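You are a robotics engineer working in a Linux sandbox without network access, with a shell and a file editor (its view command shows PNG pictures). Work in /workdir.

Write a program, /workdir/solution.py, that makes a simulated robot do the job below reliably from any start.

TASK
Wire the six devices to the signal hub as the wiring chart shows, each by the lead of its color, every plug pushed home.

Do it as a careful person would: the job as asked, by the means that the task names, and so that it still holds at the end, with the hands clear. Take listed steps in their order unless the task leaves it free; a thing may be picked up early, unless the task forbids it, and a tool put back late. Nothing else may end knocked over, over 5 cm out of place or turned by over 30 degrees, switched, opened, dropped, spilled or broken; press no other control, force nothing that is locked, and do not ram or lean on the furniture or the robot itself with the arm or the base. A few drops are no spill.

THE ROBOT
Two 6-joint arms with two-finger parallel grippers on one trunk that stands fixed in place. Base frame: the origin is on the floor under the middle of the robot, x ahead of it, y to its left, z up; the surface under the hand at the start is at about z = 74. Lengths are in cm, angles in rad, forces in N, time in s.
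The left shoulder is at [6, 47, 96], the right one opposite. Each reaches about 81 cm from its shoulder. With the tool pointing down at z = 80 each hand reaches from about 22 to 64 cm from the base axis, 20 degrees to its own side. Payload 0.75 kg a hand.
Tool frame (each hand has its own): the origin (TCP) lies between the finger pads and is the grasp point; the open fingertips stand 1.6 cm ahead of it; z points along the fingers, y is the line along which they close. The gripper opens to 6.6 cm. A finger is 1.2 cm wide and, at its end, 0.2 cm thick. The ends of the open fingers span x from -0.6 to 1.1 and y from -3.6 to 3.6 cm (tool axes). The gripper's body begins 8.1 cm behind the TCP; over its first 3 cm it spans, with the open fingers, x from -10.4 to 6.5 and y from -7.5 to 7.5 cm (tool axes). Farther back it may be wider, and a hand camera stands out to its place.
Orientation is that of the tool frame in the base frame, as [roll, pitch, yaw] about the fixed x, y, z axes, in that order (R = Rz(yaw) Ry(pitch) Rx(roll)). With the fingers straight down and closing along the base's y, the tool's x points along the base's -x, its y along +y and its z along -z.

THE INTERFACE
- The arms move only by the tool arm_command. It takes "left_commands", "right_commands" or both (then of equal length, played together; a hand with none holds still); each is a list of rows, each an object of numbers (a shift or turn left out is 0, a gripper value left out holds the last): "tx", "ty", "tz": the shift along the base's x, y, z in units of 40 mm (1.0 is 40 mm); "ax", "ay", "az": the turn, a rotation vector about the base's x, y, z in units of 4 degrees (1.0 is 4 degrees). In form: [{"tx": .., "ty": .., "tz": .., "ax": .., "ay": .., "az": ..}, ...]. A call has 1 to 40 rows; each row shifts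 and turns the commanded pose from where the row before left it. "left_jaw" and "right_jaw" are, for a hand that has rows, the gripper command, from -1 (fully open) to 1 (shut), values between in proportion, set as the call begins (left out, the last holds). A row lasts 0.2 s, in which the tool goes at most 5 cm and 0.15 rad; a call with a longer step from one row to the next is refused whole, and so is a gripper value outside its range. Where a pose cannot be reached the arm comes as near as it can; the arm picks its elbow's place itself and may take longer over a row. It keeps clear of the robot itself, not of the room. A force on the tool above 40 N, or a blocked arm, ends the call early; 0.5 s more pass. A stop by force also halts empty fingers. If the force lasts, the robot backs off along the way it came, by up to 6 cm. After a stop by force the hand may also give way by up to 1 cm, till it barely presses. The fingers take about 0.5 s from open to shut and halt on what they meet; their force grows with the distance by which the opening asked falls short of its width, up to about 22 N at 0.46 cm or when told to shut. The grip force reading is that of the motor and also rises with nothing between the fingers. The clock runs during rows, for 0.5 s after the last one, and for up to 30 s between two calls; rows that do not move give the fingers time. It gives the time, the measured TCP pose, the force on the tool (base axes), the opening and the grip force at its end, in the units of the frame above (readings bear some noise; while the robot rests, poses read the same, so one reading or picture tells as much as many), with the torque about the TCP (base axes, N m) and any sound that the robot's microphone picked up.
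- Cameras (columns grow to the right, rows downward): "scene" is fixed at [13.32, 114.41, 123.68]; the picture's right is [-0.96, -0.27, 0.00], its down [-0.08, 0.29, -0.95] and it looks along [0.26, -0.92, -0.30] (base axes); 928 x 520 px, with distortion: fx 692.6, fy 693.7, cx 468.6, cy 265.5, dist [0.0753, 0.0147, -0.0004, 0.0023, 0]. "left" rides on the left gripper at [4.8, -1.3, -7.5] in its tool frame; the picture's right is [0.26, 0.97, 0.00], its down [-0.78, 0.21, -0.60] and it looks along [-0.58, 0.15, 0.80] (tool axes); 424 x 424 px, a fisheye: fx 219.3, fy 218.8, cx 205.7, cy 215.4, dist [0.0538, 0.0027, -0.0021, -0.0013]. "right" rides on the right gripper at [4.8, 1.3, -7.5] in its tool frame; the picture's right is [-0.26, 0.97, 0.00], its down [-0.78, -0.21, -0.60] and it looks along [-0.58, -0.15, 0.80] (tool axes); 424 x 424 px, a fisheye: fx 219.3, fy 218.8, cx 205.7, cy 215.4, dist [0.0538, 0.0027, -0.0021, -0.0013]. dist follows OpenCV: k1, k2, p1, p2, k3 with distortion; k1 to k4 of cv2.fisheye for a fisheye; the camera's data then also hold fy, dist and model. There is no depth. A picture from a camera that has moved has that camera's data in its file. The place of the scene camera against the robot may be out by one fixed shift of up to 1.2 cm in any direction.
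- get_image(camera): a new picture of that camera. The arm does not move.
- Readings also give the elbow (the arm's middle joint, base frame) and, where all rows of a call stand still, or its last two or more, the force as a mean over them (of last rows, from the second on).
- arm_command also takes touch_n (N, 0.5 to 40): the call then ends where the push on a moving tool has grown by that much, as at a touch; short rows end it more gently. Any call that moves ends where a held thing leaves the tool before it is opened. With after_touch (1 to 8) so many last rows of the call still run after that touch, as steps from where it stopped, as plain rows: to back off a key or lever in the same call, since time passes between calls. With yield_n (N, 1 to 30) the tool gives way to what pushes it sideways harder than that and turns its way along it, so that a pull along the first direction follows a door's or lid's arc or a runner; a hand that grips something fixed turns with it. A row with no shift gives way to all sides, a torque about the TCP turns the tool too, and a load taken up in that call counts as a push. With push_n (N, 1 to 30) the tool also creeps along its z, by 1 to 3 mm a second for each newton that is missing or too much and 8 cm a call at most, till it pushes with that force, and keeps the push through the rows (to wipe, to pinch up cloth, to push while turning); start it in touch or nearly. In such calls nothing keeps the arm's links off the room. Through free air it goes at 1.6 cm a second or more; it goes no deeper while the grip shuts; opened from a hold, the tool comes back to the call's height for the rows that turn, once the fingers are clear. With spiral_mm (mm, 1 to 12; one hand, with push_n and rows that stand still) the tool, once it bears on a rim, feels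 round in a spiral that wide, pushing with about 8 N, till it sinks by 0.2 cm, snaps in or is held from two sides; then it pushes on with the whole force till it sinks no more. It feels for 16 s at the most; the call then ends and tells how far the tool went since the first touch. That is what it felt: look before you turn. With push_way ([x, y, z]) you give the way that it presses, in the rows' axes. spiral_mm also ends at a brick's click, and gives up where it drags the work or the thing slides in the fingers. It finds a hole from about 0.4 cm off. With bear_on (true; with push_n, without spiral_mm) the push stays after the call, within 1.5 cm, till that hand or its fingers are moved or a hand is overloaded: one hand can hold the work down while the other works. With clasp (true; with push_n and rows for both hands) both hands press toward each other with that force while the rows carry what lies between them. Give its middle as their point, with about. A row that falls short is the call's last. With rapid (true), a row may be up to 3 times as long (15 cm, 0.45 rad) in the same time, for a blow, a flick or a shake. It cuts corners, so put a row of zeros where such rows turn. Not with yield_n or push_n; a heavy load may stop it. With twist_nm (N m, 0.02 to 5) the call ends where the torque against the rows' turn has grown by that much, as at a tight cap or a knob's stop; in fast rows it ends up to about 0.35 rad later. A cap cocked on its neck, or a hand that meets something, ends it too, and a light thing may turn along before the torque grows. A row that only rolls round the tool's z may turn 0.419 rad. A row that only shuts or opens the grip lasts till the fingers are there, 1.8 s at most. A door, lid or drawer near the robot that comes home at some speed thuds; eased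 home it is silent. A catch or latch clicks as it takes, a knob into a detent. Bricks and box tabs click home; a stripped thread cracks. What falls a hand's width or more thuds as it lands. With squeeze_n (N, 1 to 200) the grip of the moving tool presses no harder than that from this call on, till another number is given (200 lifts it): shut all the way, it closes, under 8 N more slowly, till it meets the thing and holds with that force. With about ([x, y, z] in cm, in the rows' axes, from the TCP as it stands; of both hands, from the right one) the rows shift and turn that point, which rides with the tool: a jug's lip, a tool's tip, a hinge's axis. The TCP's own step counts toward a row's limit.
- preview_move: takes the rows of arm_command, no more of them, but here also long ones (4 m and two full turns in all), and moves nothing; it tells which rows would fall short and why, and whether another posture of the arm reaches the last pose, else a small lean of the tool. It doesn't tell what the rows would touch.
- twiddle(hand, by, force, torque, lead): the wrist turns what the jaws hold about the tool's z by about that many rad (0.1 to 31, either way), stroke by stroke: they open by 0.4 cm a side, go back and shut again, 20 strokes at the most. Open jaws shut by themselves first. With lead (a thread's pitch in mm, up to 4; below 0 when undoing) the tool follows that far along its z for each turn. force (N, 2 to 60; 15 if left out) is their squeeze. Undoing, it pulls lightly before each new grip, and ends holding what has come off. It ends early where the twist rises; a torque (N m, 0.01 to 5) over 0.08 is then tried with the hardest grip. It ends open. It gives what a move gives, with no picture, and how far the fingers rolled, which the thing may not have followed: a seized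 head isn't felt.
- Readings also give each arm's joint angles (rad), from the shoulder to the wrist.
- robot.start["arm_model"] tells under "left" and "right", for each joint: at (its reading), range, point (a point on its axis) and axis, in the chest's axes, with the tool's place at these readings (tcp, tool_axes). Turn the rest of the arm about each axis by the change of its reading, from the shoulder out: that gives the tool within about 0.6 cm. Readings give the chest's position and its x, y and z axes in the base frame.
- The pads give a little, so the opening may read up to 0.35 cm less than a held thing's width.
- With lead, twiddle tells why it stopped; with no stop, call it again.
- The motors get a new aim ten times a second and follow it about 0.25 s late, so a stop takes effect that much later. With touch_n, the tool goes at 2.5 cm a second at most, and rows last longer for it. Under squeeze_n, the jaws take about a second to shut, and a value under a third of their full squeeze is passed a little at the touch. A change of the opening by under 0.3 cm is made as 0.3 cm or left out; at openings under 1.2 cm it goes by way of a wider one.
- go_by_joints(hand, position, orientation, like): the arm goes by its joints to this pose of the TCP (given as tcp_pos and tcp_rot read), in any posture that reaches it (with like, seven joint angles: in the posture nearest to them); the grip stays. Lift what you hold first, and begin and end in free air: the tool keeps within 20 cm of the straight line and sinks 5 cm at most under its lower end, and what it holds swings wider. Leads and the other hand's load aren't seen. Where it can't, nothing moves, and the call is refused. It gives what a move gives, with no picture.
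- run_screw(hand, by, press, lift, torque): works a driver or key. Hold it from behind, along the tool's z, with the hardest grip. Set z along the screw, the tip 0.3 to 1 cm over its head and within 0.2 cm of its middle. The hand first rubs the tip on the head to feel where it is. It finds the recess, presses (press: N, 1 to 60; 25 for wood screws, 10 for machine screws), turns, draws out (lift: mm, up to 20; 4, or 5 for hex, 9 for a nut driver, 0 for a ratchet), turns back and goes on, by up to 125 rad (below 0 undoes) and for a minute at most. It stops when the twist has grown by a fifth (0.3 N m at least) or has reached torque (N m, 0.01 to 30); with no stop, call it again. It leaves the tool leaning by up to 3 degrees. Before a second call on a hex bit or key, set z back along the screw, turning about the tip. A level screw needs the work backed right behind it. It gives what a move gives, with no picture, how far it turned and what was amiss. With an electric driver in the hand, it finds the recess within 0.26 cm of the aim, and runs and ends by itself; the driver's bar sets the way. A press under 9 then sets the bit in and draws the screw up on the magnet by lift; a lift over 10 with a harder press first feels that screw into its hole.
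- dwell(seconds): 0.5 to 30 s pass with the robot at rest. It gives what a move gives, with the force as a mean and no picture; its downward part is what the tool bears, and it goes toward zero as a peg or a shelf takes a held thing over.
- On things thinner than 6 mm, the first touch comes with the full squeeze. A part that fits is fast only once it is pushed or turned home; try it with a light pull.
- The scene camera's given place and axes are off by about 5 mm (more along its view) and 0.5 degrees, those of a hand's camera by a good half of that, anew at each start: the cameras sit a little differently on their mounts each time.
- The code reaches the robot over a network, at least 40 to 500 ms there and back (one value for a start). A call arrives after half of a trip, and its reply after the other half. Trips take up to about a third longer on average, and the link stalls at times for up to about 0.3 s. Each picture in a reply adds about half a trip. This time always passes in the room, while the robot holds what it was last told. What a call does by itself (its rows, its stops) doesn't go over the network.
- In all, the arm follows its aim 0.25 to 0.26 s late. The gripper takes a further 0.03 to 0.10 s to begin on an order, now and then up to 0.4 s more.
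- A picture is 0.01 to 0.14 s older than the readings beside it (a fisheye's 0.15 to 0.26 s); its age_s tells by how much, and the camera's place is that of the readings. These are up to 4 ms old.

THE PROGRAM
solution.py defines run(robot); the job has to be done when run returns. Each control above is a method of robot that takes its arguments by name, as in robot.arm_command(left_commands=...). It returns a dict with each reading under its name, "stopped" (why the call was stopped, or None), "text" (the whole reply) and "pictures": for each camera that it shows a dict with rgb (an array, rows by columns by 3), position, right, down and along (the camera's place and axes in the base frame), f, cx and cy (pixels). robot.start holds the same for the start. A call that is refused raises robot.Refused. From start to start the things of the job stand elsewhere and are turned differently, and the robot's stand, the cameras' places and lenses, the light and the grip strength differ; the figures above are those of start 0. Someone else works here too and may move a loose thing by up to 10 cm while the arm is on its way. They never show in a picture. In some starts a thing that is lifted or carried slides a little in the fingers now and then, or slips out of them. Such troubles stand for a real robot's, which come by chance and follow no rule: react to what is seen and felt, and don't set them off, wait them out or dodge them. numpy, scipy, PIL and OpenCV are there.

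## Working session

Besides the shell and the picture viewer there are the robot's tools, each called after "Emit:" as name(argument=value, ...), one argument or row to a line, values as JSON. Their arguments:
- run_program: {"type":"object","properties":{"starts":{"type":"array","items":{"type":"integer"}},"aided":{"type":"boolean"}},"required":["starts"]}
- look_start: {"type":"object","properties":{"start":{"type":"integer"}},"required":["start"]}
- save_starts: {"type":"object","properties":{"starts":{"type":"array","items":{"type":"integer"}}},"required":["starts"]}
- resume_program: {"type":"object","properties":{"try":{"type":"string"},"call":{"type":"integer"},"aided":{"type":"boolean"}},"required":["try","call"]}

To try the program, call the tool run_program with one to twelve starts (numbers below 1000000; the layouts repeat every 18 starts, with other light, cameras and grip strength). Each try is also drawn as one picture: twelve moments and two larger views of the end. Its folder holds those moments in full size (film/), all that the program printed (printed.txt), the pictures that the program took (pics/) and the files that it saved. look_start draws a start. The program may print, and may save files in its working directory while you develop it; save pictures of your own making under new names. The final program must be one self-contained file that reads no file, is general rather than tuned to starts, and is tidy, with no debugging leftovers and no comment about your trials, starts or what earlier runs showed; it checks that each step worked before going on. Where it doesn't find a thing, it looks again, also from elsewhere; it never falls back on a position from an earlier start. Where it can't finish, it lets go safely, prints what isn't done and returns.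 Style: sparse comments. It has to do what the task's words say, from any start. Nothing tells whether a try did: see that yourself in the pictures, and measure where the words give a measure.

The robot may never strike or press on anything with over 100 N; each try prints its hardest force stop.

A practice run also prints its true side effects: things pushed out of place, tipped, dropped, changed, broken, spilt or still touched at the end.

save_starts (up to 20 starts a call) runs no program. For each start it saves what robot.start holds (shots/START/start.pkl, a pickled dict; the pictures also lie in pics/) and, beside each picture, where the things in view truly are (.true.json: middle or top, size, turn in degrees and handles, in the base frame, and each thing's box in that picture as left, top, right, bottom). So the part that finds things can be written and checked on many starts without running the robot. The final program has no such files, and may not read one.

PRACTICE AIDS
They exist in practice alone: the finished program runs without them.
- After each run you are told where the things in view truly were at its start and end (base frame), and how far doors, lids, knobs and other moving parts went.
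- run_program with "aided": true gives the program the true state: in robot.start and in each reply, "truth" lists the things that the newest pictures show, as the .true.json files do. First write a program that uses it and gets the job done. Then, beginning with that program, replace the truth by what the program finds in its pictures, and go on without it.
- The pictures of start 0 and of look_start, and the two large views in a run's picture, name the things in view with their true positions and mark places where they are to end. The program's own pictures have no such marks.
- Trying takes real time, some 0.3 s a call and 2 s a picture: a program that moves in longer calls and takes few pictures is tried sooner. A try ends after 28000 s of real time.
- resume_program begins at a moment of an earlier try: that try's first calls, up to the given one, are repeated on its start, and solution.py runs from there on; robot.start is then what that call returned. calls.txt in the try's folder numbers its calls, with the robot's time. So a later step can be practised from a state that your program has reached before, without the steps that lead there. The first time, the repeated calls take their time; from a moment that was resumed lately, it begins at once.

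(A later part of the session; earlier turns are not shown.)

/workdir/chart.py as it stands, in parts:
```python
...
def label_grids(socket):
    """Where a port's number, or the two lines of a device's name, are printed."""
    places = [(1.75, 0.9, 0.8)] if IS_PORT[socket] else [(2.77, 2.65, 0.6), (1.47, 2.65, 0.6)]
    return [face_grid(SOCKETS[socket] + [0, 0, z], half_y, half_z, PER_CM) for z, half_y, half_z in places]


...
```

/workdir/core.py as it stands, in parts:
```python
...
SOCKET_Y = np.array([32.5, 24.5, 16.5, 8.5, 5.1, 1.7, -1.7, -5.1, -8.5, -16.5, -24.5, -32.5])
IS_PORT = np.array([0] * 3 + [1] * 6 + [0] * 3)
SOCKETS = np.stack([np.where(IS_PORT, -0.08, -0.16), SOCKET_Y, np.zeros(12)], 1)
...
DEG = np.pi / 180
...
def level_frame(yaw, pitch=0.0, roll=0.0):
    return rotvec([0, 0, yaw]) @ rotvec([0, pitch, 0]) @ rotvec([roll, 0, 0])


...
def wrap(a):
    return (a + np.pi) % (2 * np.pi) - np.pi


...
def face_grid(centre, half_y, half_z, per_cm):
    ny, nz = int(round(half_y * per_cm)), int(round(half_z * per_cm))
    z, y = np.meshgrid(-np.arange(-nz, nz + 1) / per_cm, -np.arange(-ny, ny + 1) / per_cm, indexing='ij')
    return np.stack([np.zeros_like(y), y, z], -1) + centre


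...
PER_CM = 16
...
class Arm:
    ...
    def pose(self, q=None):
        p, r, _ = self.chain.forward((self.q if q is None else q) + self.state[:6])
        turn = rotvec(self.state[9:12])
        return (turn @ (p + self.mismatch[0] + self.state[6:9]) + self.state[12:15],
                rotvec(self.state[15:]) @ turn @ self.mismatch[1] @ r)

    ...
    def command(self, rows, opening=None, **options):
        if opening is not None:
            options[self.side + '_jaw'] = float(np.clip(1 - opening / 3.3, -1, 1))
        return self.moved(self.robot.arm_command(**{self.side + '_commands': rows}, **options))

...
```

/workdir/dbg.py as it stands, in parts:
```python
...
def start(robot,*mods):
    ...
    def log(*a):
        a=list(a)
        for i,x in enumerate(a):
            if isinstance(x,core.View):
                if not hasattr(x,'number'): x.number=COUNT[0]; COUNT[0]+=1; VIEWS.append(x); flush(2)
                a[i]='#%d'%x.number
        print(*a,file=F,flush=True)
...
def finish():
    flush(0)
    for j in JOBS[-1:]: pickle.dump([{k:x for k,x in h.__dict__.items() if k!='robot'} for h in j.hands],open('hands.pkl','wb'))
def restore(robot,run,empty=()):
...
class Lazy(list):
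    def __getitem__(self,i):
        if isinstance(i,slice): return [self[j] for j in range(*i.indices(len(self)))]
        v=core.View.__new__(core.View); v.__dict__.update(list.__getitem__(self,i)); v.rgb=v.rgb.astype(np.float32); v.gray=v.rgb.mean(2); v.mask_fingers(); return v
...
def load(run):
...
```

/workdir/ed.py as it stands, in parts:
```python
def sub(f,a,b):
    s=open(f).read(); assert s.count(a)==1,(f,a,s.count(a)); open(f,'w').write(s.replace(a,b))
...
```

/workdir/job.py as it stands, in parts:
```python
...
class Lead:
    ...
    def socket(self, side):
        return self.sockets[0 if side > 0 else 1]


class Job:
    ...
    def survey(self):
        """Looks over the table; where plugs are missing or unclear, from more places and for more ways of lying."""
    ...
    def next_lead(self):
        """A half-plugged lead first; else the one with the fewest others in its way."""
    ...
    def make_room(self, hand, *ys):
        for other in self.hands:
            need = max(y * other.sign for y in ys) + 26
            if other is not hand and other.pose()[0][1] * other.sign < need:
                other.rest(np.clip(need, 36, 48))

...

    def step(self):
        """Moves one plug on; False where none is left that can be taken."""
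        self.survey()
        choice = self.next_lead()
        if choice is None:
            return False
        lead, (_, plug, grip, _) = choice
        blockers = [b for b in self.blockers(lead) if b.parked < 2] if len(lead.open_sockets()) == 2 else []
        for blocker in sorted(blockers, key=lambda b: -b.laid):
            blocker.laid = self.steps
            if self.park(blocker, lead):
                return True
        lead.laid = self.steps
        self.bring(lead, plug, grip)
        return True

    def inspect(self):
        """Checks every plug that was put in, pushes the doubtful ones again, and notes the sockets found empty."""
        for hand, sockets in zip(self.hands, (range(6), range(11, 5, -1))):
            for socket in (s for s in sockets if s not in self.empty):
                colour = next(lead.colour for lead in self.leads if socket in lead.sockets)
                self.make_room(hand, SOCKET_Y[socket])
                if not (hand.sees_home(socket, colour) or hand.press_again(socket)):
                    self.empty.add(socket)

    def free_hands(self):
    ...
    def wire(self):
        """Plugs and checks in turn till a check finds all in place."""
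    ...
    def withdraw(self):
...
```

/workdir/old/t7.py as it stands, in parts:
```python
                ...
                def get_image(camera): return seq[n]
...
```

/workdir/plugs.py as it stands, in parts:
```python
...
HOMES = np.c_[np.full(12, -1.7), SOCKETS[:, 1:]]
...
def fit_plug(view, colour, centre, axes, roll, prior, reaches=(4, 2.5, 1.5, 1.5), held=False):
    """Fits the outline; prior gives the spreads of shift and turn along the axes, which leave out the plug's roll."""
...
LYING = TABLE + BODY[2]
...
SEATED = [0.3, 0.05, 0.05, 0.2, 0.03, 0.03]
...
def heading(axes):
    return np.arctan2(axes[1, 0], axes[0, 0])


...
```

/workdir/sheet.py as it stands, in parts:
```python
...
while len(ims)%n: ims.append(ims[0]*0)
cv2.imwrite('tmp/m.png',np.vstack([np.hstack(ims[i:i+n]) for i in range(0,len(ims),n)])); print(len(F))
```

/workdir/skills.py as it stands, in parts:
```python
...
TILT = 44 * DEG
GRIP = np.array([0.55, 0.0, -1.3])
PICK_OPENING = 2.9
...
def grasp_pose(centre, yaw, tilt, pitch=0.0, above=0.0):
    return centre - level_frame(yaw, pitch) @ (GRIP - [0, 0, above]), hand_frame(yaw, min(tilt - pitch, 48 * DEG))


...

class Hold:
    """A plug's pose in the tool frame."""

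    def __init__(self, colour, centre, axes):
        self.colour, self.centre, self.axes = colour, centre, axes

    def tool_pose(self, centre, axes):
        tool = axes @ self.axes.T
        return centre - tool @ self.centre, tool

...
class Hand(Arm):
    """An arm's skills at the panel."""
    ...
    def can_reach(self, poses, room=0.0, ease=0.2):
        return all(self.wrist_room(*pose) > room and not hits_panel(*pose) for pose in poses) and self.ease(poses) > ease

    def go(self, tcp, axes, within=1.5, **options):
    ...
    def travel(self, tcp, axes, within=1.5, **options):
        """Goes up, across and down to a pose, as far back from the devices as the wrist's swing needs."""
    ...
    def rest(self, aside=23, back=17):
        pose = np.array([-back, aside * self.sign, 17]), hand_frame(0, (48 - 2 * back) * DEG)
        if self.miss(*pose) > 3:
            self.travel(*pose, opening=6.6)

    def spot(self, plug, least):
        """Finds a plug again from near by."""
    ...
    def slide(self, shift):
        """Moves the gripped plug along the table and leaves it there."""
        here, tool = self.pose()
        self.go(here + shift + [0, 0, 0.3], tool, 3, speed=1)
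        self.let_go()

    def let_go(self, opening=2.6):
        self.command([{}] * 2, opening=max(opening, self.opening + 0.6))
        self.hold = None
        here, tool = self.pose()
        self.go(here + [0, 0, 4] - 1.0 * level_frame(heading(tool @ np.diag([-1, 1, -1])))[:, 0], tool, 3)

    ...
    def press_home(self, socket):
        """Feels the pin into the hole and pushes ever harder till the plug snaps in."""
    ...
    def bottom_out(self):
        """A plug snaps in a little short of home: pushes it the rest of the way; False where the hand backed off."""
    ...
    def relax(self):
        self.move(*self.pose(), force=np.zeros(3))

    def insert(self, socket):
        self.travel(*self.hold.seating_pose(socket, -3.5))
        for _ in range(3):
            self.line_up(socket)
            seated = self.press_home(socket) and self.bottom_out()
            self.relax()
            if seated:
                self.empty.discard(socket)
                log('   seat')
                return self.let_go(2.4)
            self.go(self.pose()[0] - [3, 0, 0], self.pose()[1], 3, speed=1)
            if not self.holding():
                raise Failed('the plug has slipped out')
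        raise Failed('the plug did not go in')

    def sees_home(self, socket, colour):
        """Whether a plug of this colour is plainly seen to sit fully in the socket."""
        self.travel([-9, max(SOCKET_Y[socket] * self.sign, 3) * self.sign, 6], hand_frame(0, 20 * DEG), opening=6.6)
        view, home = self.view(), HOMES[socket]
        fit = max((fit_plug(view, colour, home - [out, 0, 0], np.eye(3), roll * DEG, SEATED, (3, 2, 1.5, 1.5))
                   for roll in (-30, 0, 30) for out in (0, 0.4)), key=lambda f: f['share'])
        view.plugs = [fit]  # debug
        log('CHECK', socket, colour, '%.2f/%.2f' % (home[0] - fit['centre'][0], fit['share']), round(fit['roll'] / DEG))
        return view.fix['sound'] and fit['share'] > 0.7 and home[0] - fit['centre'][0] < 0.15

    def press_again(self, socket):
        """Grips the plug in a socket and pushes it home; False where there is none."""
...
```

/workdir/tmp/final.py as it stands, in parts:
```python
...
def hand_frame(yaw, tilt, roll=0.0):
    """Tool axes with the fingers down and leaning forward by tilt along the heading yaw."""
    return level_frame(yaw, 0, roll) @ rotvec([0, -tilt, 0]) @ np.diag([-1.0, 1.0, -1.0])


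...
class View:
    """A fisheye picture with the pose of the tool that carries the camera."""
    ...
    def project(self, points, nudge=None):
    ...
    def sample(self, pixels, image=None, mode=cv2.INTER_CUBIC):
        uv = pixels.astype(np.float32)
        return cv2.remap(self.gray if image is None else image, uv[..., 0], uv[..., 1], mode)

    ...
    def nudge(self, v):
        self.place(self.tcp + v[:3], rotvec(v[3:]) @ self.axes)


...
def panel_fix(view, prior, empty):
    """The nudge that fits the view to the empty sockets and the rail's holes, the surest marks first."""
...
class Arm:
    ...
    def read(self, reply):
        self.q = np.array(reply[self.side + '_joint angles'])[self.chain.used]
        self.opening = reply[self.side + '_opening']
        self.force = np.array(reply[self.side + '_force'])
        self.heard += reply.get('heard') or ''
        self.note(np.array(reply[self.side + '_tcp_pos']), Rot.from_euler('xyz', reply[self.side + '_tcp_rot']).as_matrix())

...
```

```bash
cd /workdir && grep -n -B14 -A4 AGAIN runs/028_start48/log.txt | cut -c1-200 | tail -40; grep -h AGAIN runs/02[0-8]*/log.txt | wc -l;  grep -h -B9 AGAIN runs/02[0-8]*/log.txt | grep -E "CHECK|AGAIN|firm" | cut -c1-110 | tail -80; sed -n 545,580p runs/027_start48/calls.txt | cut -c1-160
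```

```text
851-CHECK 3 yellow 0.14/1.00 -2
852-   go left [-9.   5.1  6. ] miss 0.20 [-0.36  1.14  1.1 ] [-6. 12.  1.]  snap
853-   see [] 11 True [ 0.03 -0.01 -0.03 -0.06  0.   -0.05] 0.5 #166
854-CHECK 4 red 0.05/1.00 -2
855-   go left [-9.  3.  6.] miss 0.27 [-0.36  1.22  1.1 ] [-8. 14.  0.]  snap
856-   see [] 14 True [-0.    0.05  0.03 -0.07 -0.03 -0.06] 0.8 #167
857-CHECK 5 black -0.02/0.45 -1
858-   go left [-6.   1.7  5. ] miss 0.33 [-0.87  0.99  1.46] [0. 0. 4.]  snap
859-   go left [-2.25  1.7   4.3 ] miss 0.08 [-0.82  1.02  1.35] [-9. 15.  2.]  snap
860-   see [] 18 True [-0.06 -0.06 -0.03  0.1   0.08  0.05] 1.0 #168
861-   go left [-2.25  1.7   1.3 ] miss 0.30 [-0.85  0.97  1.41] [ 0. -2.  2.]  snap
862-   firm 16 [ 0.01 -0.06 -0.01] [-19.  17.   3.] 
863-   firm 21 [ 0.01 -0.08 -0.01] [-21.  16.  -0.] 
864-   firm 26 [ 0.02 -0.11  0.  ] [-19.  11.  -4.] 
865:AGAIN 5 1.41 True
866-   go left [-3.27  1.59  5.25] miss 0.37 [-0.83  1.02  1.39] [  9. -14.  -5.]  snap
867-   go right [ -9.  -32.5   6. ] miss 0.47 [-0.34  0.48  0.54] [-5. -3.  2.]  snap
868-   see [] 11 True [-0.    0.03 -0.01 -0.04  0.02  0.04] 0.3 #169
869-CHECK 11 green -0.04/1.00 -1
60
CHECK 5 black -0.00/0.40 2
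   firm 16 [ 0.02  0.   -0.02] [-17.  13.   3.] 
   firm 21 [ 0.04 -0.01 -0.03] [-21.  16.   2.] 
   firm 26 [ 0.06 -0.04 -0.02] [-14.  -1.   3.] 
AGAIN 5 1.39 True
CHECK 6 white 0.18/0.98 -1
   firm 16 [ 0.02  0.05 -0.02] [-17. -13.   2.] 
   firm 21 [ 0.03  0.07 -0.02] [-7.  5. -7.] 
   firm 26 [ 0.03  0.08 -0.02] [-9.  4. -7.] 
AGAIN 6 1.39 True
CHECK 5 black 0.08/0.39 2
   firm 16 [ 0.06 -0.09 -0.01] [-12.   7.   2.] 
   firm 21 [ 0.06 -0.11 -0.01] [ -2. -14.  -7.] 
   firm 26 [ 0.08 -0.13 -0.02] [-9. -5. -7.] 
AGAIN 5 1.4 True
CHECK 6 white 0.27/1.00 -1
   firm 16 [ 0.04  0.05 -0.02] [-19. -13.   3.] 
   firm 21 [ 0.03  0.03 -0.03] [-7.  6. -8.] 
   firm 26 [ 0.04  0.03 -0.03] [ -6.   9. -10.] 
AGAIN 6 1.4 True
CHECK 3 yellow 0.11/0.98 -2
   firm 16 [ 0.02 -0.05 -0.02] [-18.  13.   2.] 
   firm 21 [ 0.03 -0.07 -0.03] [-18.  11.  -2.] 
   firm 26 [ 0.03 -0.08 -0.01] [-24.  17.  -8.] 
AGAIN 3 1.38 True
CHECK 5 black -0.03/0.33 4
   firm 16 [ 0.04 -0.08 -0.02] [-17.  13.   2.] 
   firm 21 [ 0.04 -0.09 -0.02] [ -5. -10.  -7.] 
   firm 26 [ 0.05 -0.11 -0.01] [-24.  16.  -8.] 
AGAIN 5 1.38 True
CHECK 5 black 0.08/0.33 0
   firm 16 [ 0.02 -0.07  0.  ] [-18.  14.   2.] 
   firm 21 [ 0.02 -0.08 -0.02] [ -3. -16.  -6.] 
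   firm 26 [ 0.03 -0.09 -0.01] [-15.   4.  -7.] 
AGAIN 5 1.4 True
CHECK 5 black 0.03/0.36 0
   firm 16 [ 0.03 -0.01 -0.03] [-16.  11.   4.] 
   firm 21 [ 0.07 -0.05 -0.03] [-14.   0.   3.] 
   firm 26 [ 0.12 -0.03 -0.03] [-18.   7.  -2.] 
AGAIN 5 1.4 True
CHECK 8 blue 0.17/1.00 7
   firm 16 [ 0.19 -0.01 -0.01] [-20. -12.   2.] 
   firm 21 [ 0.19 -0.    0.02] [-8.  5. -8.] 
   firm 26 [ 0.2  -0.02  0.04] [ -8.   6. -11.] 
AGAIN 8 1.4 True
CHECK 5 black -0.01/0.42 -6
   firm 16 [ 0.07  0.01 -0.01] [-17.  12.   2.] 
   firm 21 [ 0.1  -0.02 -0.02] [-19.  12.   1.] 
   firm 26 [ 0.14 -0.03  0.01] [-13.  -1.  -3.] 
AGAIN 5 1.4 True
CHECK 5 black 0.02/0.36 -8
   firm 16 [ 0.05  0.04 -0.02] [-19.  18.   2.] 
   firm 21 [ 0.08  0.02 -0.02] [-22.  17.   2.] 
   firm 26 [ 0.1   0.01 -0.05] [ -2. -16.  -8.] 
AGAIN 5 1.4 True
CHECK 5 black -0.02/0.45 -1
   firm 16 [ 0.01 -0.06 -0.01] [-19.  17.   3.] 
   firm 21 [ 0.01 -0.08 -0.01] [-21.  16.  -0.] 
   firm 26 [ 0.02 -0.11  0.  ] [-19.  11.  -4.] 
AGAIN 5 1.41 True
CHECK 3 yellow 0.15/1.00 0
   firm 16 [ 0.03  0.   -0.01] [-17.  11.   3.] 
   firm 21 [ 0.06  0.   -0.02] [-20.  12.   3.] 
   firm 26 [ 0.06 -0.01 -0.  ] [-24.  15.   0.] 
AGAIN 3 1.4 True
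CHECK 5 black 0.04/0.35 -1
   firm 16 [ 0.04 -0.03 -0.02] [-8. -2.  0.] 
   firm 21 [ 0.05 -0.03 -0.02] [-9. -5. -1.] 
   firm 26 [ 0.06 -0.04 -0.02] [-12.  -3.   1.] 
AGAIN 5 1.4 True
CHECK 6 white 0.22/1.00 -1
   firm 16 [ 0.04 -0.05  0.  ] [-16. -11.   1.] 
   firm 21 [ 0.09 -0.03 -0.02] [-10.   2.  -1.] 
   firm 26 [ 0.12 -0.03  0.06] [-19. -11.  -5.] 
AGAIN 6 1.4 True
CHECK 5 black 0.18/0.31 -47
   firm 16 [ 0.02 -0.03  0.02] [-18.  18.   2.] 
   firm 21 [ 0.03 -0.04  0.04] [-6. -8. -5.] 
   firm 26 [ 0.05 -0.1   0.02] [-30.  25.   4.] 
AGAIN 5 1.4 True
545 842.4 s arm_command
546 843.4 s arm_command
547 851.8 s arm_command
548 852.9 s arm_command
549 853.9 s arm_command
550 855.0 s arm_command
551 856.0 s arm_command
552 857.3 s arm_command
553 858.9 s arm_command
554 860.4 s arm_command
555 863.1 s arm_command
556 863.2 s get_image
557 865.0 s arm_command
558 865.2 s get_image
559 867.1 s arm_command
560 867.3 s get_image
561 869.3 s arm_command
562 869.4 s get_image
563 871.2 s arm_command
564 871.4 s get_image
565 873.6 s arm_command
566 875.3 s arm_command
567 875.4 s get_image
568 877.8 s arm_command
569 879.5 s arm_command
570 879.6 s get_image
571 881.4 s arm_command
572 882.8 s arm_command
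573 883.9 s arm_command
574 884.9 s arm_command
575 886.0 s arm_command
576 887.0 s arm_command
577 888.3 s arm_command
578 890.0 s arm_command
579 892.0 s arm_command
580 892.2 s get_image
```

```bash
cd /workdir && grep -h -B3 "   seat" runs/028_start44/log.txt | cut -c1-120 | head -40; grep -h CHECK runs/02[3-8]*/log.txt | awk '{split($4,a,"/"); k=$2" "$3; n[k]++; if(a[2]>0.7&&a[1]<0.15) g[k]++} END{for(k in n) print k,n[k],g[k]}' | sort -n
```

```text
   firm 16 [ 0.03 -0.04 -0.04] [-15.   8.   4.] 
   firm 21 [ 0.03 -0.07 -0.06] [-13.   1.   2.] 
   firm 26 [ 0.04 -0.07 -0.06] [-20.   8.   0.] 
   seat
--
   firm 16 [ 0.02 -0.01 -0.03] [-18.  10.   3.] 
   firm 21 [ 0.04 -0.04 -0.04] [-21.  10.   4.] 
   firm 26 [ 0.03 -0.04 -0.04] [-14.  -1.  -5.] 
   seat
--
   spiral [ 0.89  0.05 -0.01] [-1.  1.  2.] 319.5  it sank and bears again, or is held fro snap
   firm 16 [ 0.01 -0.05  0.  ] [-19. -13.   4.] 
   firm 21 [ 0.02 -0.04 -0.01] [-24. -15.   6.] 
   seat
--
   firm 16 [ 0.   -0.04  0.01] [-18.  -7.   3.] 
   firm 21 [ 0.02 -0.04  0.01] [-22.  -8.   2.] 
   firm 26 [ 0.03 -0.04 -0.  ] [-27.  -8.   5.] 
   seat
--
   firm 16 [ 0.03 -0.04  0.01] [-21. -16.   4.] 
   firm 21 [ 0.04 -0.04  0.02] [-6.  9. -4.] 
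   firm 26 [ 0.04 -0.08  0.01] [-9.  6. -5.] 
   seat
--
   firm 16 [ 0.1  -0.   -0.02] [-19.   7.   4.] 
   firm 21 [ 0.11 -0.   -0.02] [-20.   6.  -5.] 
   firm 26 [ 0.15 -0.01  0.03] [-23.   7.  -6.] 
   seat
--
   firm 16 [ 0.1  -0.02 -0.02] [-19.   5.  -0.] 
   firm 21 [ 0.12 -0.03  0.  ] [-19.   5.  -5.] 
   firm 26 [ 0.15 -0.04  0.07] [-24.   5.  -4.] 
   seat
--
   firm 16 [ 0.03 -0.03 -0.02] [-22.  16.   5.] 
   firm 21 [ 0.03 -0.05 -0.04] [-20.   8.   2.] 
   firm 26 [ 0.03 -0.04 -0.04] [-21.  11.  -5.] 
   seat
--
0 yellow 34 33
1 black 34 33
2 red 33 31
3 yellow 34 32
4 red 34 31
5 black 32 
6 white 34 18
7 green 34 33
8 blue 34 32
9 white 34 32
10 blue 32 31
11 green 30 30
```

```bash
cd /workdir && cat > t19.py <<'E'
import dbg,glob,re,sys,pickle
from job import *
# collect the far and near check views of socket 5 (black in the hub)
out=[]
for d in sorted(glob.glob('runs/02[3-8]_start*')):
    try: L=open(d+'/log.txt').read().split('\n')
    except Exception: continue
    for i,l in enumerate(L):
        if l.startswith('CHECK') and (' 5 black' in l or ' 9 white' in l or ' 1 black' in l or ' 6 white' in l):
            n=int(re.search(r'#(\d+)',L[i-1]).group(1))
            near=[int(re.search(r'#(\d+)',m).group(1)) for m in L[i+1:i+5] if '   see' in m]
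            again=any(m.startswith('AGAIN') for m in L[i+1:i+10])
            out.append((d.split('/')[1],int(l.split()[1]),n,near[0] if again and near else None,l))
res=[]
for run in sorted({o[0] for o in out}):
    V=dbg.load(run)
    for o in out:
        if o[0]==run:
            try: res.append((o,list.__getitem__(V,o[2]),None if o[3] is None else list.__getitem__(V,o[3])))
            except IndexError: pass
pickle.dump(res,open('tmp/checks.pkl','wb')); print(len(res))
E
python3 t19.py
cat > t20.py <<'E'
import dbg,pickle
from job import *
R=pickle.load(open('tmp/checks.pkl','rb'))
tiles=[]
for o,a,b in R:
    if o[1]!=5: continue
    col=[]
    for d in (a,b):
        if d is None: col.append(np.zeros((150,150,3),np.uint8)); continue
        v=dbg.Lazy([d])[0]
        u,w=v.project(SOCKETS[5]-[1.2,0,0]); h=38 if d is a else 60
        im=cv2.getRectSubPix(v.rgb,(2*h,2*h),(u,w)); im=255*(np.clip(im,0,255)/255)**0.6
        col.append(cv2.resize(im,(150,150),interpolation=cv2.INTER_CUBIC).clip(0,255).astype(np.uint8))
    t=np.vstack(col); cv2.putText(t,o[0].replace('_start',':'),(2,12),0,0.45,(255,255,0),1); tiles.append(t)
while len(tiles)%11: tiles.append(0*tiles[0])
cv2.imwrite('tmp/m.png',np.vstack([np.hstack(tiles[i:i+11]) for i in range(0,len(tiles),11)])[...,::-1])
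E
python3 t20.py
```

```text
134
```

View /workdir/tmp/m.png

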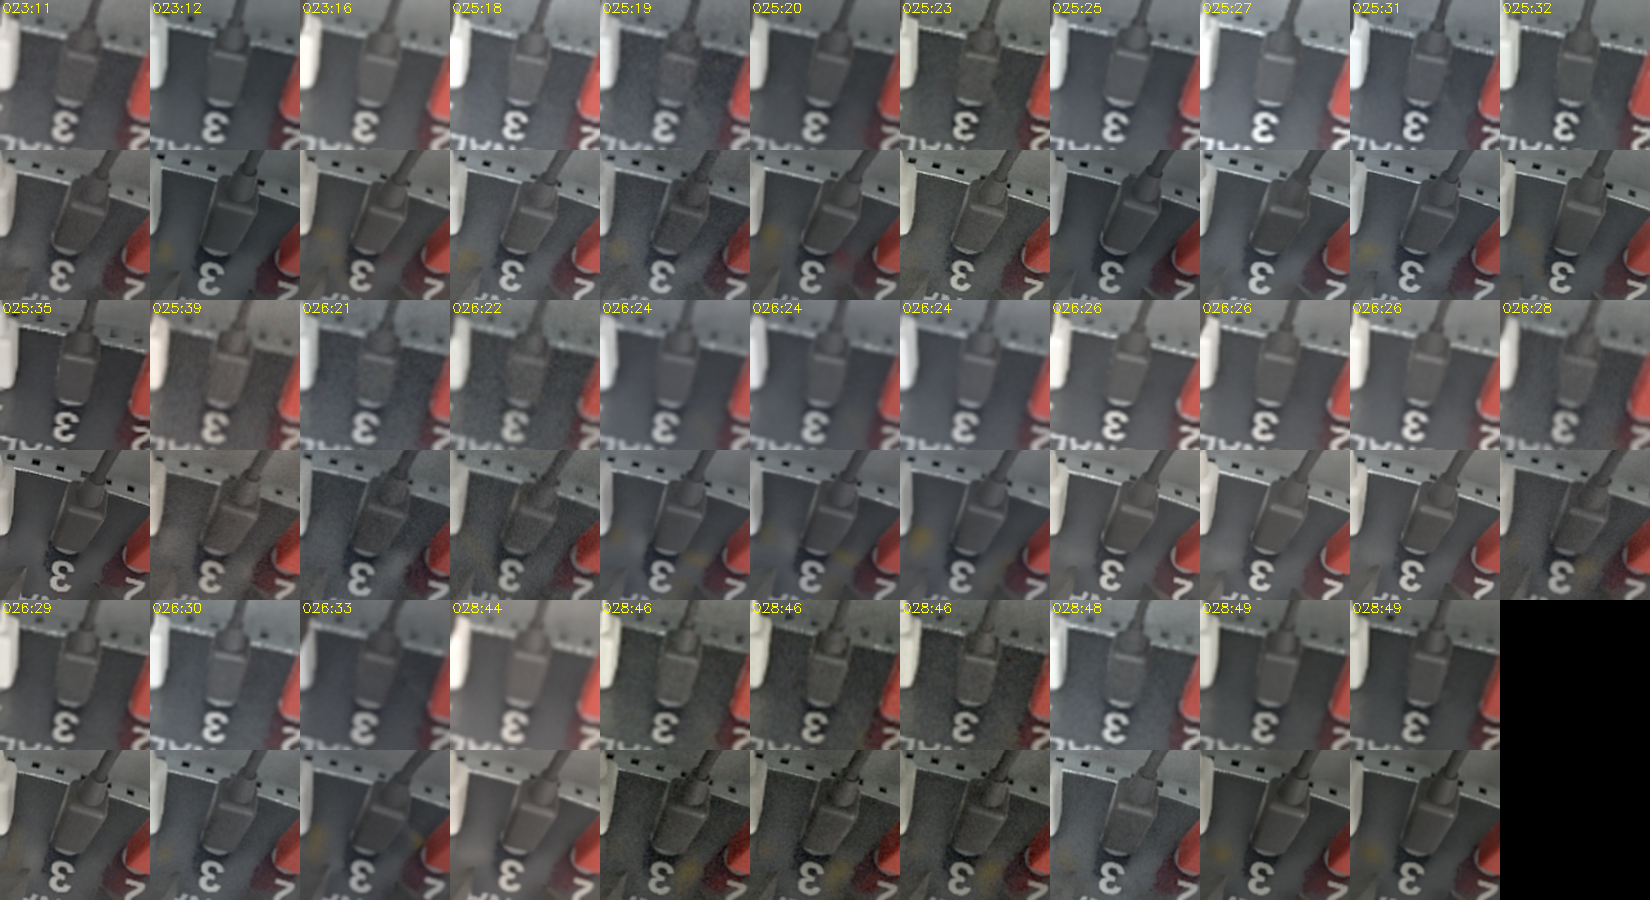

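```bash
cd /workdir && ls runs/027_start48/pics | tail -40 | tr '\n' ' '; sed -n 553,620p runs/027_start48/calls.txt | awk '{printf "%s:%s ", $1, substr($4,1,3)}'; cat sheet.py
```

```text
580_right.json 580_right.png 582_left.json 582_left.png 584_left.json 584_left.png 588_left.json 588_left.png 590_left.json 590_left.png 592_left.json 592_left.png 594_left.json 594_left.png 608_left.json 608_left.png 610_left.json 610_left.png 612_left.json 612_left.png 614_left.json 614_left.png 616_left.json 616_left.png 619_left.json 619_left.png 622_left.json 622_left.png 632_right.json 632_right.png 634_right.json 634_right.png 640_right.json 640_right.png 642_right.json 642_right.png 644_right.json 644_right.png 646_right.json 646_right.png 553:arm 554:arm 555:arm 556:get 557:arm 558:get 559:arm 560:get 561:arm 562:get 563:arm 564:get 565:arm 566:arm 567:get 568:arm 569:arm 570:get 571:arm 572:arm 573:arm 574:arm 575:arm 576:arm 577:arm 578:arm 579:arm 580:get 581:arm 582:get 583:arm 584:arm 585:arm 586:arm 587:get 588:arm 589:get 590:arm 591:get 592:arm 593:get 594:arm 595:arm import cv2,numpy as np,glob,sys
run,a,b=sys.argv[1],int(sys.argv[2]),int(sys.argv[3]); n=int(sys.argv[4]) if len(sys.argv)>4 else 6; size=1500//n
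F=[f for f in sorted(glob.glob(f'runs/{run}/pics/*.png'),key=lambda f:int(f.split('/')[-1].split('_')[0])) if a<=int(f.split('/')[-1].split('_')[0])<=b and 'scene' not in f]
if len(sys.argv)>5: F=F[::int(sys.argv[5])]
ims=[]
for f in F:
    im=cv2.resize(cv2.imread(f)[10:330,50:370],(size,size),interpolation=cv2.INTER_AREA); im=(255*(im/255.)**0.75).astype(np.uint8)
    cv2.putText(im,f.split('/')[-1][:-4],(3,size-6),0,0.5,(0,255,255),1); ims.append(im)
while len(ims)%n: ims.append(ims[0]*0)
cv2.imwrite('tmp/m.png',np.vstack([np.hstack(ims[i:i+n]) for i in range(0,len(ims),n)])); print(len(F))
```

```bash
cd /workdir && ls runs/027_start48/pics | grep png | awk -F_ '$1>=540' | tr '\n' ' '; python3 sheet.py 027_start48 607 650 5
```

```text
550_left.png 551_right.png 553_left.png 555_left.png 559_left.png 562_left.png 565_left.png 567_left.png 579_left.png 580_right.png 582_left.png 584_left.png 588_left.png 590_left.png 592_left.png 594_left.png 608_left.png 610_left.png 612_left.png 614_left.png 616_left.png 619_left.png 622_left.png 632_right.png 634_right.png 640_right.png 642_right.png 644_right.png 646_right.png 13
```

View /workdir/tmp/m.png

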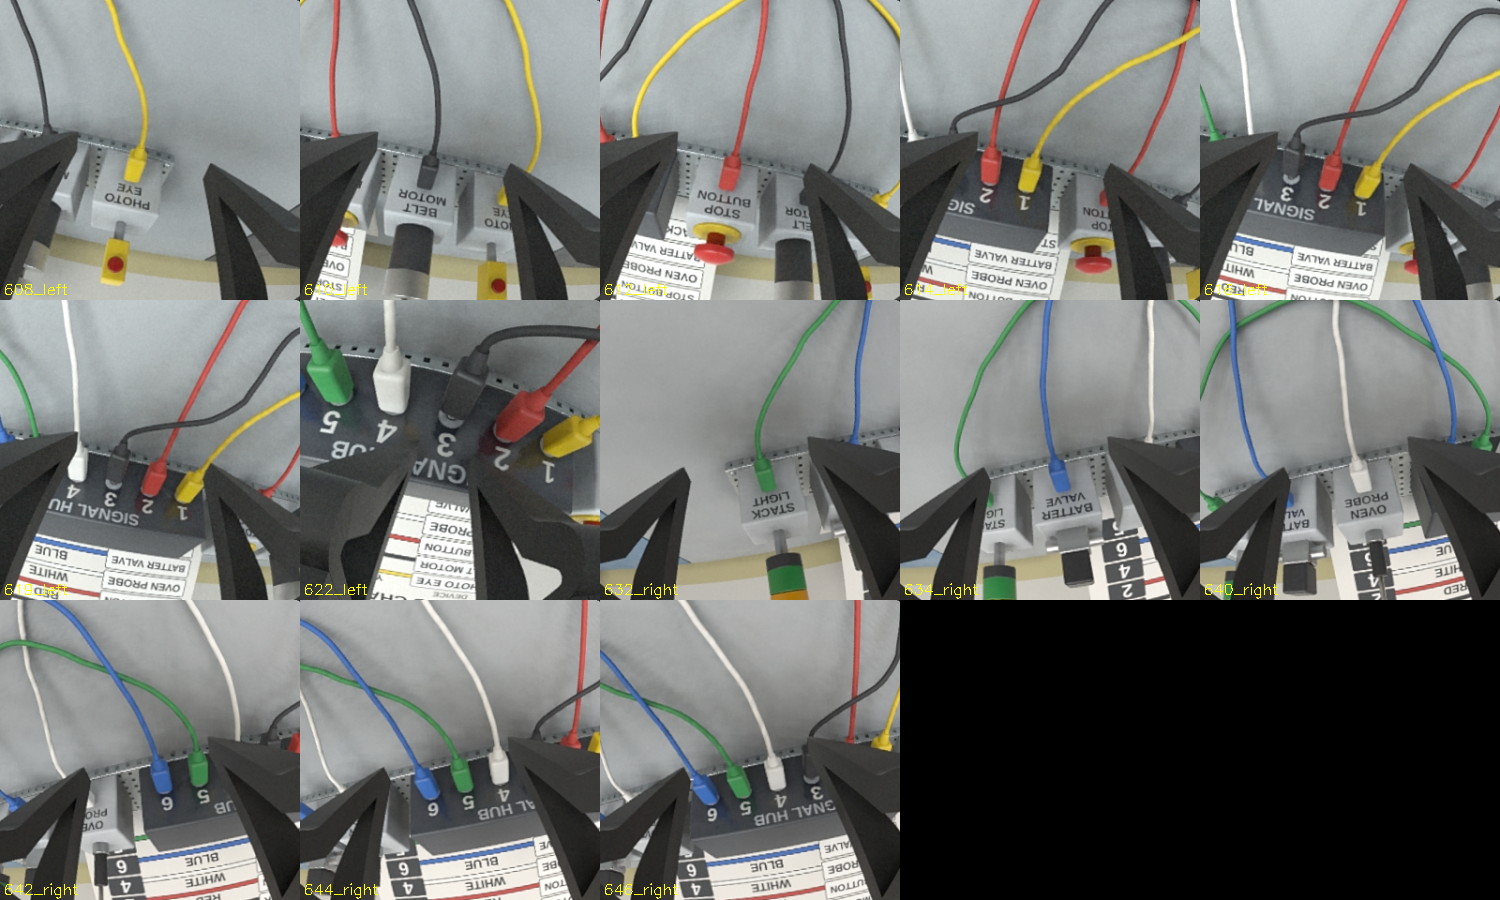

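```bash
cd /workdir && cat > t21.py <<'E'
import dbg,pickle,json
from job import *
R=pickle.load(open('tmp/checks.pkl','rb'))
def ring(v,s):
    def shade(ps): return v.sample(v.project(SOCKETS[s]+np.array([[[0,y,z] for y,z in ps]])))[0]
    digit=v.sample(v.project(label_grids(s)[0]))
    lo,hi=np.percentile(digit,[25,97])
    return [(shade([(y,z) for y in (-0.25,0,0.25)]).mean()-lo)/(hi-lo) for z in (0.2,0.35,0.5,0.65)]
def fit(v,s,c):
    home=HOMES[s]
    f=max((fit_plug(v,c,home-[out,0,0],np.eye(3),roll*DEG,SEATED,(3,2,1.5,1.5)) for roll in (-30,0,30) for out in (0,0.4)),key=lambda f:f['share'])
    return '%.2f/%.2f'%(home[0]-f['centre'][0],f['share'])
for o,a,b in R:
    va=dbg.Lazy([a])[0]; vb=b and dbg.Lazy([b])[0]; c=o[4].split()[2]
    if o[1]==5: print(o[0],np.array(ring(va,5)),np.array(ring(vb,5)) if vb else '',(va.eye-SOCKETS[5]).round(),(vb.eye-SOCKETS[5]).round())
    elif vb: print('      ',o[0],o[1],c,fit(va,o[1],c),fit(vb,o[1],c))
# the plug that hung out
hd=pickle.load(open('runs/028_start48/hands.pkl','rb'))[0]
for n,(tcp,ax) in ((619,([-9,3,6],hand_frame(0,20*DEG))),(622,grasp_pose(HOMES[5],0,TILT,above=3))):
    p=json.load(open(f'runs/027_start48/pics/{n}_left.json')); p['rgb']=cv2.imread(f'runs/027_start48/pics/{n}_left.png')[...,::-1]
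    v=View(p,hd['mount'],np.array(tcp,float),ax,6.6 if n==619 else 2.5)
    fx=panel_fix(v,np.diag([0.15]*3+[0.01]*3)**2,set()); v.nudge(fx['nudge']); print(n,fx['holes'],fx['nudge'],np.array(ring(v,5)))
E
python3 t21.py
```

```text
023_start11 [0.05 0.03 0.24 0.5 ] [-0.04 -0.05  0.03  0.34] [-16.   0.  11.] [-11.  -1.   7.]
023_start12 [0.06 0.05 0.24 0.45] [-0.03 -0.03 -0.01  0.4 ] [-16.   0.  11.] [-10.  -1.   6.]
       023_start12 6 white 0.22/1.00 0.17/0.96
023_start16 [0.06 0.05 0.17 0.42] [0.04 0.05 0.04 0.3 ] [-16.  -0.  11.] [-11.  -2.   6.]
       023_start16 6 white 0.22/1.00 0.17/0.98
025_start18 [0.08 0.06 0.13 0.47] [ 0.03  0.   -0.01  0.36] [-16.   0.  11.] [-11.  -1.   6.]
       025_start18 6 white 0.18/0.96 0.22/0.96
025_start19 [0.04 0.03 0.19 0.38] [-0.06 -0.09 -0.04  0.28] [-16.   0.  11.] [-11.  -1.   6.]
025_start20 [0.05 0.04 0.21 0.5 ] [-0.   -0.01  0.01  0.34] [-16.   0.  11.] [-11.  -1.   6.]
025_start23 [0.09 0.07 0.24 0.53] [0.04 0.02 0.03 0.32] [-16.  -0.  12.] [-11.  -1.   7.]
       025_start23 6 white 0.17/1.00 0.19/0.96
025_start25 [0.06 0.04 0.32 0.49] [0.03 0.02 0.1  0.32] [-16.  -0.  11.] [-11.  -2.   6.]
025_start27 [0.04 0.02 0.09 0.43] [-0.05 -0.04 -0.07  0.38] [-16.  -0.  11.] [-10.  -2.   6.]
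       025_start27 6 white 0.11/0.96 0.13/0.91
025_start31 [0.07 0.05 0.13 0.46] [ 0.01  0.   -0.01  0.43] [-16.  -0.  11.] [-11.  -2.   6.]
       025_start31 6 white 0.17/0.98 0.14/0.96
025_start32 [0.04 0.03 0.15 0.52] [ 0.03  0.02 -0.01  0.43] [-16.   0.  11.] [-11.  -1.   7.]
       025_start32 6 white 0.13/0.98 0.11/1.00
025_start35 [0.09 0.07 0.15 0.59] [0.03 0.03 0.01 0.4 ] [-16.   0.  11.] [-11.  -1.   6.]
025_start39 [0.07 0.07 0.18 0.39] [0.04 0.05 0.08 0.38] [-16.  -0.  11.] [-11.  -2.   6.]
       025_start39 6 white 0.15/0.98 0.16/0.96
026_start21 [0.03 0.01 0.15 0.4 ] [-0.02 -0.01 -0.04  0.29] [-16.   0.  11.] [-10.  -1.   6.]
026_start22 [0.06 0.05 0.18 0.37] [0.02 0.   0.03 0.29] [-16.   0.  11.] [-11.  -2.   6.]
       026_start22 6 white 0.18/1.00 0.15/1.00
026_start24 [0.05 0.04 0.16 0.39] [0.04 0.04 0.06 0.37] [-16.   0.  11.] [-11.  -1.   6.]
       026_start24 9 white -0.03/0.53 0.01/0.40
026_start24 [0.06 0.05 0.15 0.39] [-0.01  0.    0.02  0.36] [-16.   0.  11.] [-11.  -1.   6.]
       026_start24 9 white 0.09/0.60 0.14/0.59
026_start24 [0.05 0.04 0.15 0.41] [ 0.01  0.01 -0.    0.33] [-16.   0.  11.] [-11.  -1.   6.]
       026_start26 1 black 0.22/0.67 0.05/0.57
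026_start26 [0.04 0.03 0.18 0.48] [-0.01 -0.02 -0.02  0.46] [-16.  -0.  12.] [-11.  -2.   7.]
026_start26 [0.04 0.02 0.14 0.5 ] [0.03 0.02 0.01 0.35] [-16.  -0.  11.] [-11.  -2.   7.]
026_start26 [0.04 0.02 0.14 0.46] [ 0.01  0.01 -0.02  0.41] [-16.  -0.  11.] [-11.  -2.   6.]
026_start28 [0.08 0.07 0.18 0.37] [-0.03 -0.03 -0.01  0.29] [-16.  -0.  11.] [-11.  -2.   6.]
026_start29 [0.1  0.07 0.14 0.41] [0.08 0.06 0.06 0.39] [-16.   0.  11.] [-11.  -1.   7.]
       026_start29 6 white 0.18/0.98 0.16/1.00
026_start30 [0.07 0.05 0.22 0.49] [0.02 0.01 0.06 0.35] [-16.   0.  11.] [-11.  -1.   6.]
       026_start30 6 white 0.27/1.00 0.26/0.96
026_start33 [0.03 0.03 0.13 0.36] [-0.04 -0.04 -0.    0.31] [-16.  -0.  11.] [-11.  -2.   6.]
028_start44 [0.05 0.06 0.23 0.41] [-0.01 -0.01  0.06  0.39] [-16.  -0.  11.] [-11.  -2.   6.]
028_start46 [0.13 0.1  0.21 0.51] [0.07 0.08 0.06 0.33] [-16.   0.  11.] [-10.  -1.   6.]
028_start46 [0.14 0.09 0.18 0.48] [0.07 0.05 0.04 0.33] [-16.  -0.  11.] [-10.  -1.   6.]
028_start46 [0.16 0.14 0.19 0.5 ] [0.05 0.04 0.05 0.35] [-16.   0.  11.] [-10.  -1.   6.]
028_start48 [0.04 0.02 0.12 0.53] [-0.01 -0.01 -0.05  0.28] [-16.   0.  11.] [-10.  -1.   6.]
028_start49 [0.11 0.1  0.19 0.49] [0.08 0.07 0.06 0.34] [-16.   0.  11.] [-10.  -1.   6.]
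       028_start49 6 white 0.22/1.00 0.17/0.96
028_start49 [0.09 0.07 0.18 0.45] [0.05 0.05 0.05 0.35] [-16.   0.  11.] [-10.  -1.   6.]
619 14 [ 0.01 -0.04 -0.12  0.    0.    0.  ] [0.25 0.49 0.63 0.62]
622 19 [-0.01 -0.13  0.07 -0.   -0.   -0.  ] [0.03 0.4  0.47 0.51]
```

```bash
cd /workdir && mkdir -p old/v18 && cp core.py plugs.py chart.py skills.py job.py old/v18/ && cat ed.py && cat > /tmp/p.py <<'E'
from ed import *
s=open('skills.py').read()
i=s.index('    def sees_home(')
s=s[:i]+'''    def gap(self, socket, colour):
        """How far a plug of this colour is seen to stand out of a socket; 1 where it is not found there."""
        view, home = self.view(), HOMES[socket]
        if colour == 'black' and IS_PORT[socket]:
            log('CHECK', socket, colour, shows_ring(view, socket))
            return 1.0 if shows_ring(view, socket) else 0.25
        fit = max((fit_plug(view, colour, home - [out, 0, 0], np.eye(3), roll * DEG, SEATED, (3, 2, 1.5, 1.5))
                   for roll in (-30, 0, 30) for out in (0, 0.4)), key=lambda f: f['share'])
        view.plugs = [fit]  # debug
        log('CHECK', socket, colour, '%.2f/%.2f' % (home[0] - fit['centre'][0], fit['share']), round(fit['roll'] / DEG))
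        return max(home[0] - fit['centre'][0], 0.25 * (not view.fix['sound'])) if fit['share'] > 0.7 else 1.0

    def check(self, socket, colour):
        """Looks at a plug in its socket. One that may be short of home is pushed again, one that is out put in anew."""
        self.travel([-9, max(SOCKET_Y[socket] * self.sign, 3) * self.sign, 6], hand_frame(0, 20 * DEG), opening=6.6)
        gap = self.gap(socket, colour)
        if gap < 0.15:
            return
        self.travel(*grasp_pose(HOMES[socket], 0, TILT, above=3), opening=2.5)
        gap = min(gap, self.gap(socket, colour))
        self.go(*grasp_pose(HOMES[socket] - [0.3, 0, 0.2] * np.array(gap > 0.4), 0, TILT), 0.3, speed=1)
        self.command([{}] * 3, opening=0)
        log('AGAIN', socket, self.opening, gap)
        self.empty.add(socket)
        if self.opening < 1.1:
            return self.let_go(2.4)
        if gap <= 0.4 and self.bottom_out():
            return self.leave(socket)
        self.relax()
        here, tool = self.pose()
        self.hold = Hold(colour, hand_frame(0, TILT).T @ GRIP, hand_frame(0, TILT).T)
        self.go(here - [3, 0, 0], tool, 3, speed=1)
        self.insert(socket)
'''
s=s.replace('''            seated = self.press_home(socket) and self.bottom_out()
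            self.relax()
            if seated:
                self.empty.discard(socket)
                log('   seat')
                return self.let_go(2.4)
''','''            if self.press_home(socket) and self.bottom_out():
                return self.leave(socket)
            self.relax()
''')
s=s.replace('''    def insert(self, socket):''','''    def leave(self, socket):
        self.empty.discard(socket)
        log('   seat')
        self.relax()
        self.let_go(2.4)

    def insert(self, socket):''')
s=s.replace('''class Hold:
''','''def shows_ring(view, socket):
    """Whether the light ring round a port is seen, which a plug that is home hides."""
    dark, light = np.percentile(view.sample(view.project(label_grids(socket)[0])), [25, 97])
    ring = view.sample(view.project(face_grid(SOCKETS[socket] + [0, 0, 0.42], 0.25, 0.06, PER_CM)))
    return ring.mean() > dark + 0.28 * (light - dark)


class Hold:
''')
s=s.replace('''    def let_go(self, opening=2.6):''','''    def drag(self, plug, yaw, tilt):
        """Pinches a plug that cannot be taken squarely, and draws it toward the middle of the table."""
        self.travel(*grasp_pose(plug['centre'], yaw, tilt, above=4), opening=4.2)
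        centre = np.r_[self.spot(plug, 0.3)['centre'][:2], LYING]
        self.go(*grasp_pose(centre, yaw, tilt), 0.3, speed=1)
        self.command([{}] * 3, opening=0)
        log('   drag', self.opening)
        self.slide(np.r_[np.clip(-10 - centre[0], -6, 6), 0, 0])

    def let_go(self, opening=2.6):''')
open('skills.py','w').write(s)

s=open('job.py').read()
s=s.replace('''                if not (hand.sees_home(socket, colour) or hand.press_again(socket)):
                    self.empty.add(socket)
''','''                hand.check(socket, colour)
''')
s=s.replace('''    def step(self):
        """Moves one plug on; False where none is left that can be taken."""
        self.survey()
        choice = self.next_lead()
        if choice is None:
            return False
''','''    def draw_out(self, plug):
        """Drags a plug from where no square grip reaches it; False where no hand gets there at all."""
        along = wrap(2 * heading(plug['axes'])) / 2
        for yaw, tilt, hand in itertools.product(along * np.linspace(1, 0, 7), (TILT, 48 * DEG, 30 * DEG), self.hands):
            if hand.can_reach([grasp_pose(plug['centre'], yaw, tilt, above=above) for above in (0, 5)], 0, 0.1):
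                log('====', hand.side, plug['colour'], plug['centre'], 'drag', round(tilt / DEG), round((yaw - along) / DEG))
                self.make_room(hand, plug['centre'][1])
                hand.drag(plug, yaw, tilt)
                return True
        return False

    def step(self):
        """Moves one plug on; False where none is left that can be taken."""
        self.survey()
        choice = self.next_lead()
        if choice is None:
            return any(self.draw_out(plug) for plug in self.plugs if plug['worth'] > 0.55)
''')
open('job.py','w').write(s)
E
python3 /tmp/p.py 2>&1 || PYTHONPATH=. python3 /tmp/p.py; grep -n "def check\|def drag\|def leave\|draw_out" skills.py job.py
cat > t18b.py <<'E'
import dbg,pickle,job
from job import *
j=job.Job.__new__(job.Job); j.empty={2}; j.hands=[]
for d in pickle.load(open('runs/028_start49/hands.pkl','rb')):
    h=Hand.__new__(Hand); h.__dict__.update(d); j.hands.append(h)
got=[]
Hand.drag=lambda s,p,yaw,tilt: got.append(yaw); j.make_room=lambda *a:0
for y in (0,19.7,34):
 for x in (-1.2,-2.2,-3.2,-4,-5,-7):
    row=[]
    for yaw in (-90,-45,-20,0,21,45,89,135,180):
        p=dict(colour='red',centre=np.array([x,y,LYING]),axes=level_frame(yaw*DEG,0))
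        row.append('%4d'%(got[-1]/DEG) if j.draw_out(p) else '   .')
    print(y,x,''.join(row))
E
python3 t18b.py
```

```text
def sub(f,a,b):
    s=open(f).read(); assert s.count(a)==1,(f,a,s.count(a)); open(f,'w').write(s.replace(a,b))
def between(f,a,b,new):
    s=open(f).read(); assert s.count(a)==1,(f,a,s.count(a)); i=s.index(a); j=s.index(b,i+1) if b else len(s); open(f,'w').write(s[:i]+new+s[j:])
skills.py:232:    def drag(self, plug, yaw, tilt):
skills.py:354:    def leave(self, socket):
skills.py:384:    def check(self, socket, colour):
job.py:325:    def draw_out(self, plug):
job.py:341:            return any(self.draw_out(plug) for plug in self.plugs if plug['worth'] > 0.55)
0 -1.2    0  -7 -10   0  10   7   0  -7   0
0 -2.2  -15 -22 -20   0  21  22  14 -22   0
0 -3.2  -30 -30 -20   0  21  30  29 -30   0
0 -4  -30 -37 -20   0  21  37  29 -37   0
0 -5  -45 -45 -20   0  21  45  44 -45   0
0 -7  -75 -45 -20   0  21  45  74 -45   0
19.7 -1.2    0  -7 -10   0  10   7   0  -7   0
19.7 -2.2  -15 -22 -20   0  21  22  14 -22   0
19.7 -3.2  -30 -30 -20   0  21  30  29 -30   0
19.7 -4  -30 -30 -20   0  21  37  29 -30   0
19.7 -5  -45 -45 -20   0  21  45  44 -45   0
19.7 -7  -60 -45 -20   0  21  45  59 -45   0
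34 -1.2    0  -7 -10   0  10   7   0  -7   0
34 -2.2  -45 -45 -13   0  21  22  14 -45   0
34 -3.2  -75 -45 -13   0  21  30  29 -45   0
34 -4  -90 -45 -13   0  21  37  29 -45   0
34 -5  -90 -45 -13   0  21  45  44 -45   0
34 -7  -90 -45 -13   0  21  45  59 -45   0
```

```bash
cd /workdir && cat > /tmp/p.py <<'E'
from ed import *
sub('skills.py',"""        self.travel(*grasp_pose(plug['centre'], yaw, tilt, above=4), opening=4.2)
""","""        opening = PICK_OPENING + 2.5 * abs(np.sin(heading(plug['axes']) - yaw))
        self.travel(*grasp_pose(plug['centre'], yaw, tilt, above=4), opening=opening)
""")
E
PYTHONPATH=. python3 /tmp/p.py; cat > e8.py <<'E'
import sys,traceback; sys.path.insert(0,'/workdir')
import job,dbg
from job import *
def run(robot):
    log,S=dbg.start(robot,job)
    try:
        j=dbg.restore(robot,'028_start49',{2})
        for h in j.hands: h.rest(); h.view()
        j.wire(); j.withdraw(); log('END',j.empty)
    except Exception: log(traceback.format_exc())
    dbg.finish(); robot.get_image(camera='scene')
E
cp e8.py solution.py; sed -n 596,610p runs/027_start48/calls.txt
```

```text
(no output)
```

Emit:
resume_program(
  try="027_start49",
  call=815,
)

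```text
start 49: the program ran to its end; ended at 1678 s after 94 calls; force stops 0; side effects: none; picture: runs/030_start49/film.png
truly, at the start (base frame, cm): yellow lead middle [28.6, -11.0, 74.5]; yellow plug middle [40.1, -5.4, 74.7], turned -82.0 degrees; yellow plug middle [40.9, -13.4, 74.8], turned -81.0 degrees; black lead middle [34.6, -16.9, 74.4]; black plug middle [47.2, -18.7, 74.7], turned -115.0 degrees; black plug middle [43.7, -25.8, 74.7], turned -117.0 degrees; red lead middle [35.5, 17.0, 74.3]; red plug middle [48.9, 17.8, 74.7], turned -120.0 degrees; red plug middle [44.9, 10.9, 74.7], turned -120.0 degrees; white lead middle [35.9, -7.9, 74.4]; white plug middle [46.5, -1.0, 74.7], turned -77.0 degrees; white plug middle [48.7, -8.7, 74.7], turned -78.0 degrees; blue lead middle [27.8, 24.4, 74.3]; blue plug middle [39.2, 30.1, 74.7], turned -82.0 degrees; blue plug middle [40.3, 22.2, 74.7], turned -82.0 degrees; green lead middle [30.2, -29.0, 74.3]
truly, at the end (base frame, cm): yellow lead middle [40.0, 16.5, 76.0]; yellow plug middle [50.4, 28.5, 78.5], turned -89.0 degrees; yellow plug middle [50.4, 4.5, 78.5], turned -90.0 degrees; black lead middle [39.8, 9.2, 76.2]; black plug middle [50.4, 20.5, 78.4], turned -90.0 degrees; black plug middle [50.4, -2.3, 78.5], turned -90.0 degrees; red lead middle [41.3, 9.2, 75.8]; red plug middle [50.4, 12.5, 78.5], turned -91.0 degrees; red plug middle [50.4, 1.1, 78.5], turned -91.0 degrees; white lead middle [38.9, -13.4, 76.3]; white plug middle [50.4, -20.5, 78.5], turned 90.0 degrees; white plug middle [50.4, -5.7, 78.5], turned 90.0 degrees; blue lead middle [39.1, -20.5, 76.0]; blue plug middle [50.4, -12.5, 78.5], turned -90.0 degrees; blue plug middle [50.4, -28.5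, 78.5], turned -90.0 degrees; green lead middle [40.8, -22.8, 76.0]
```

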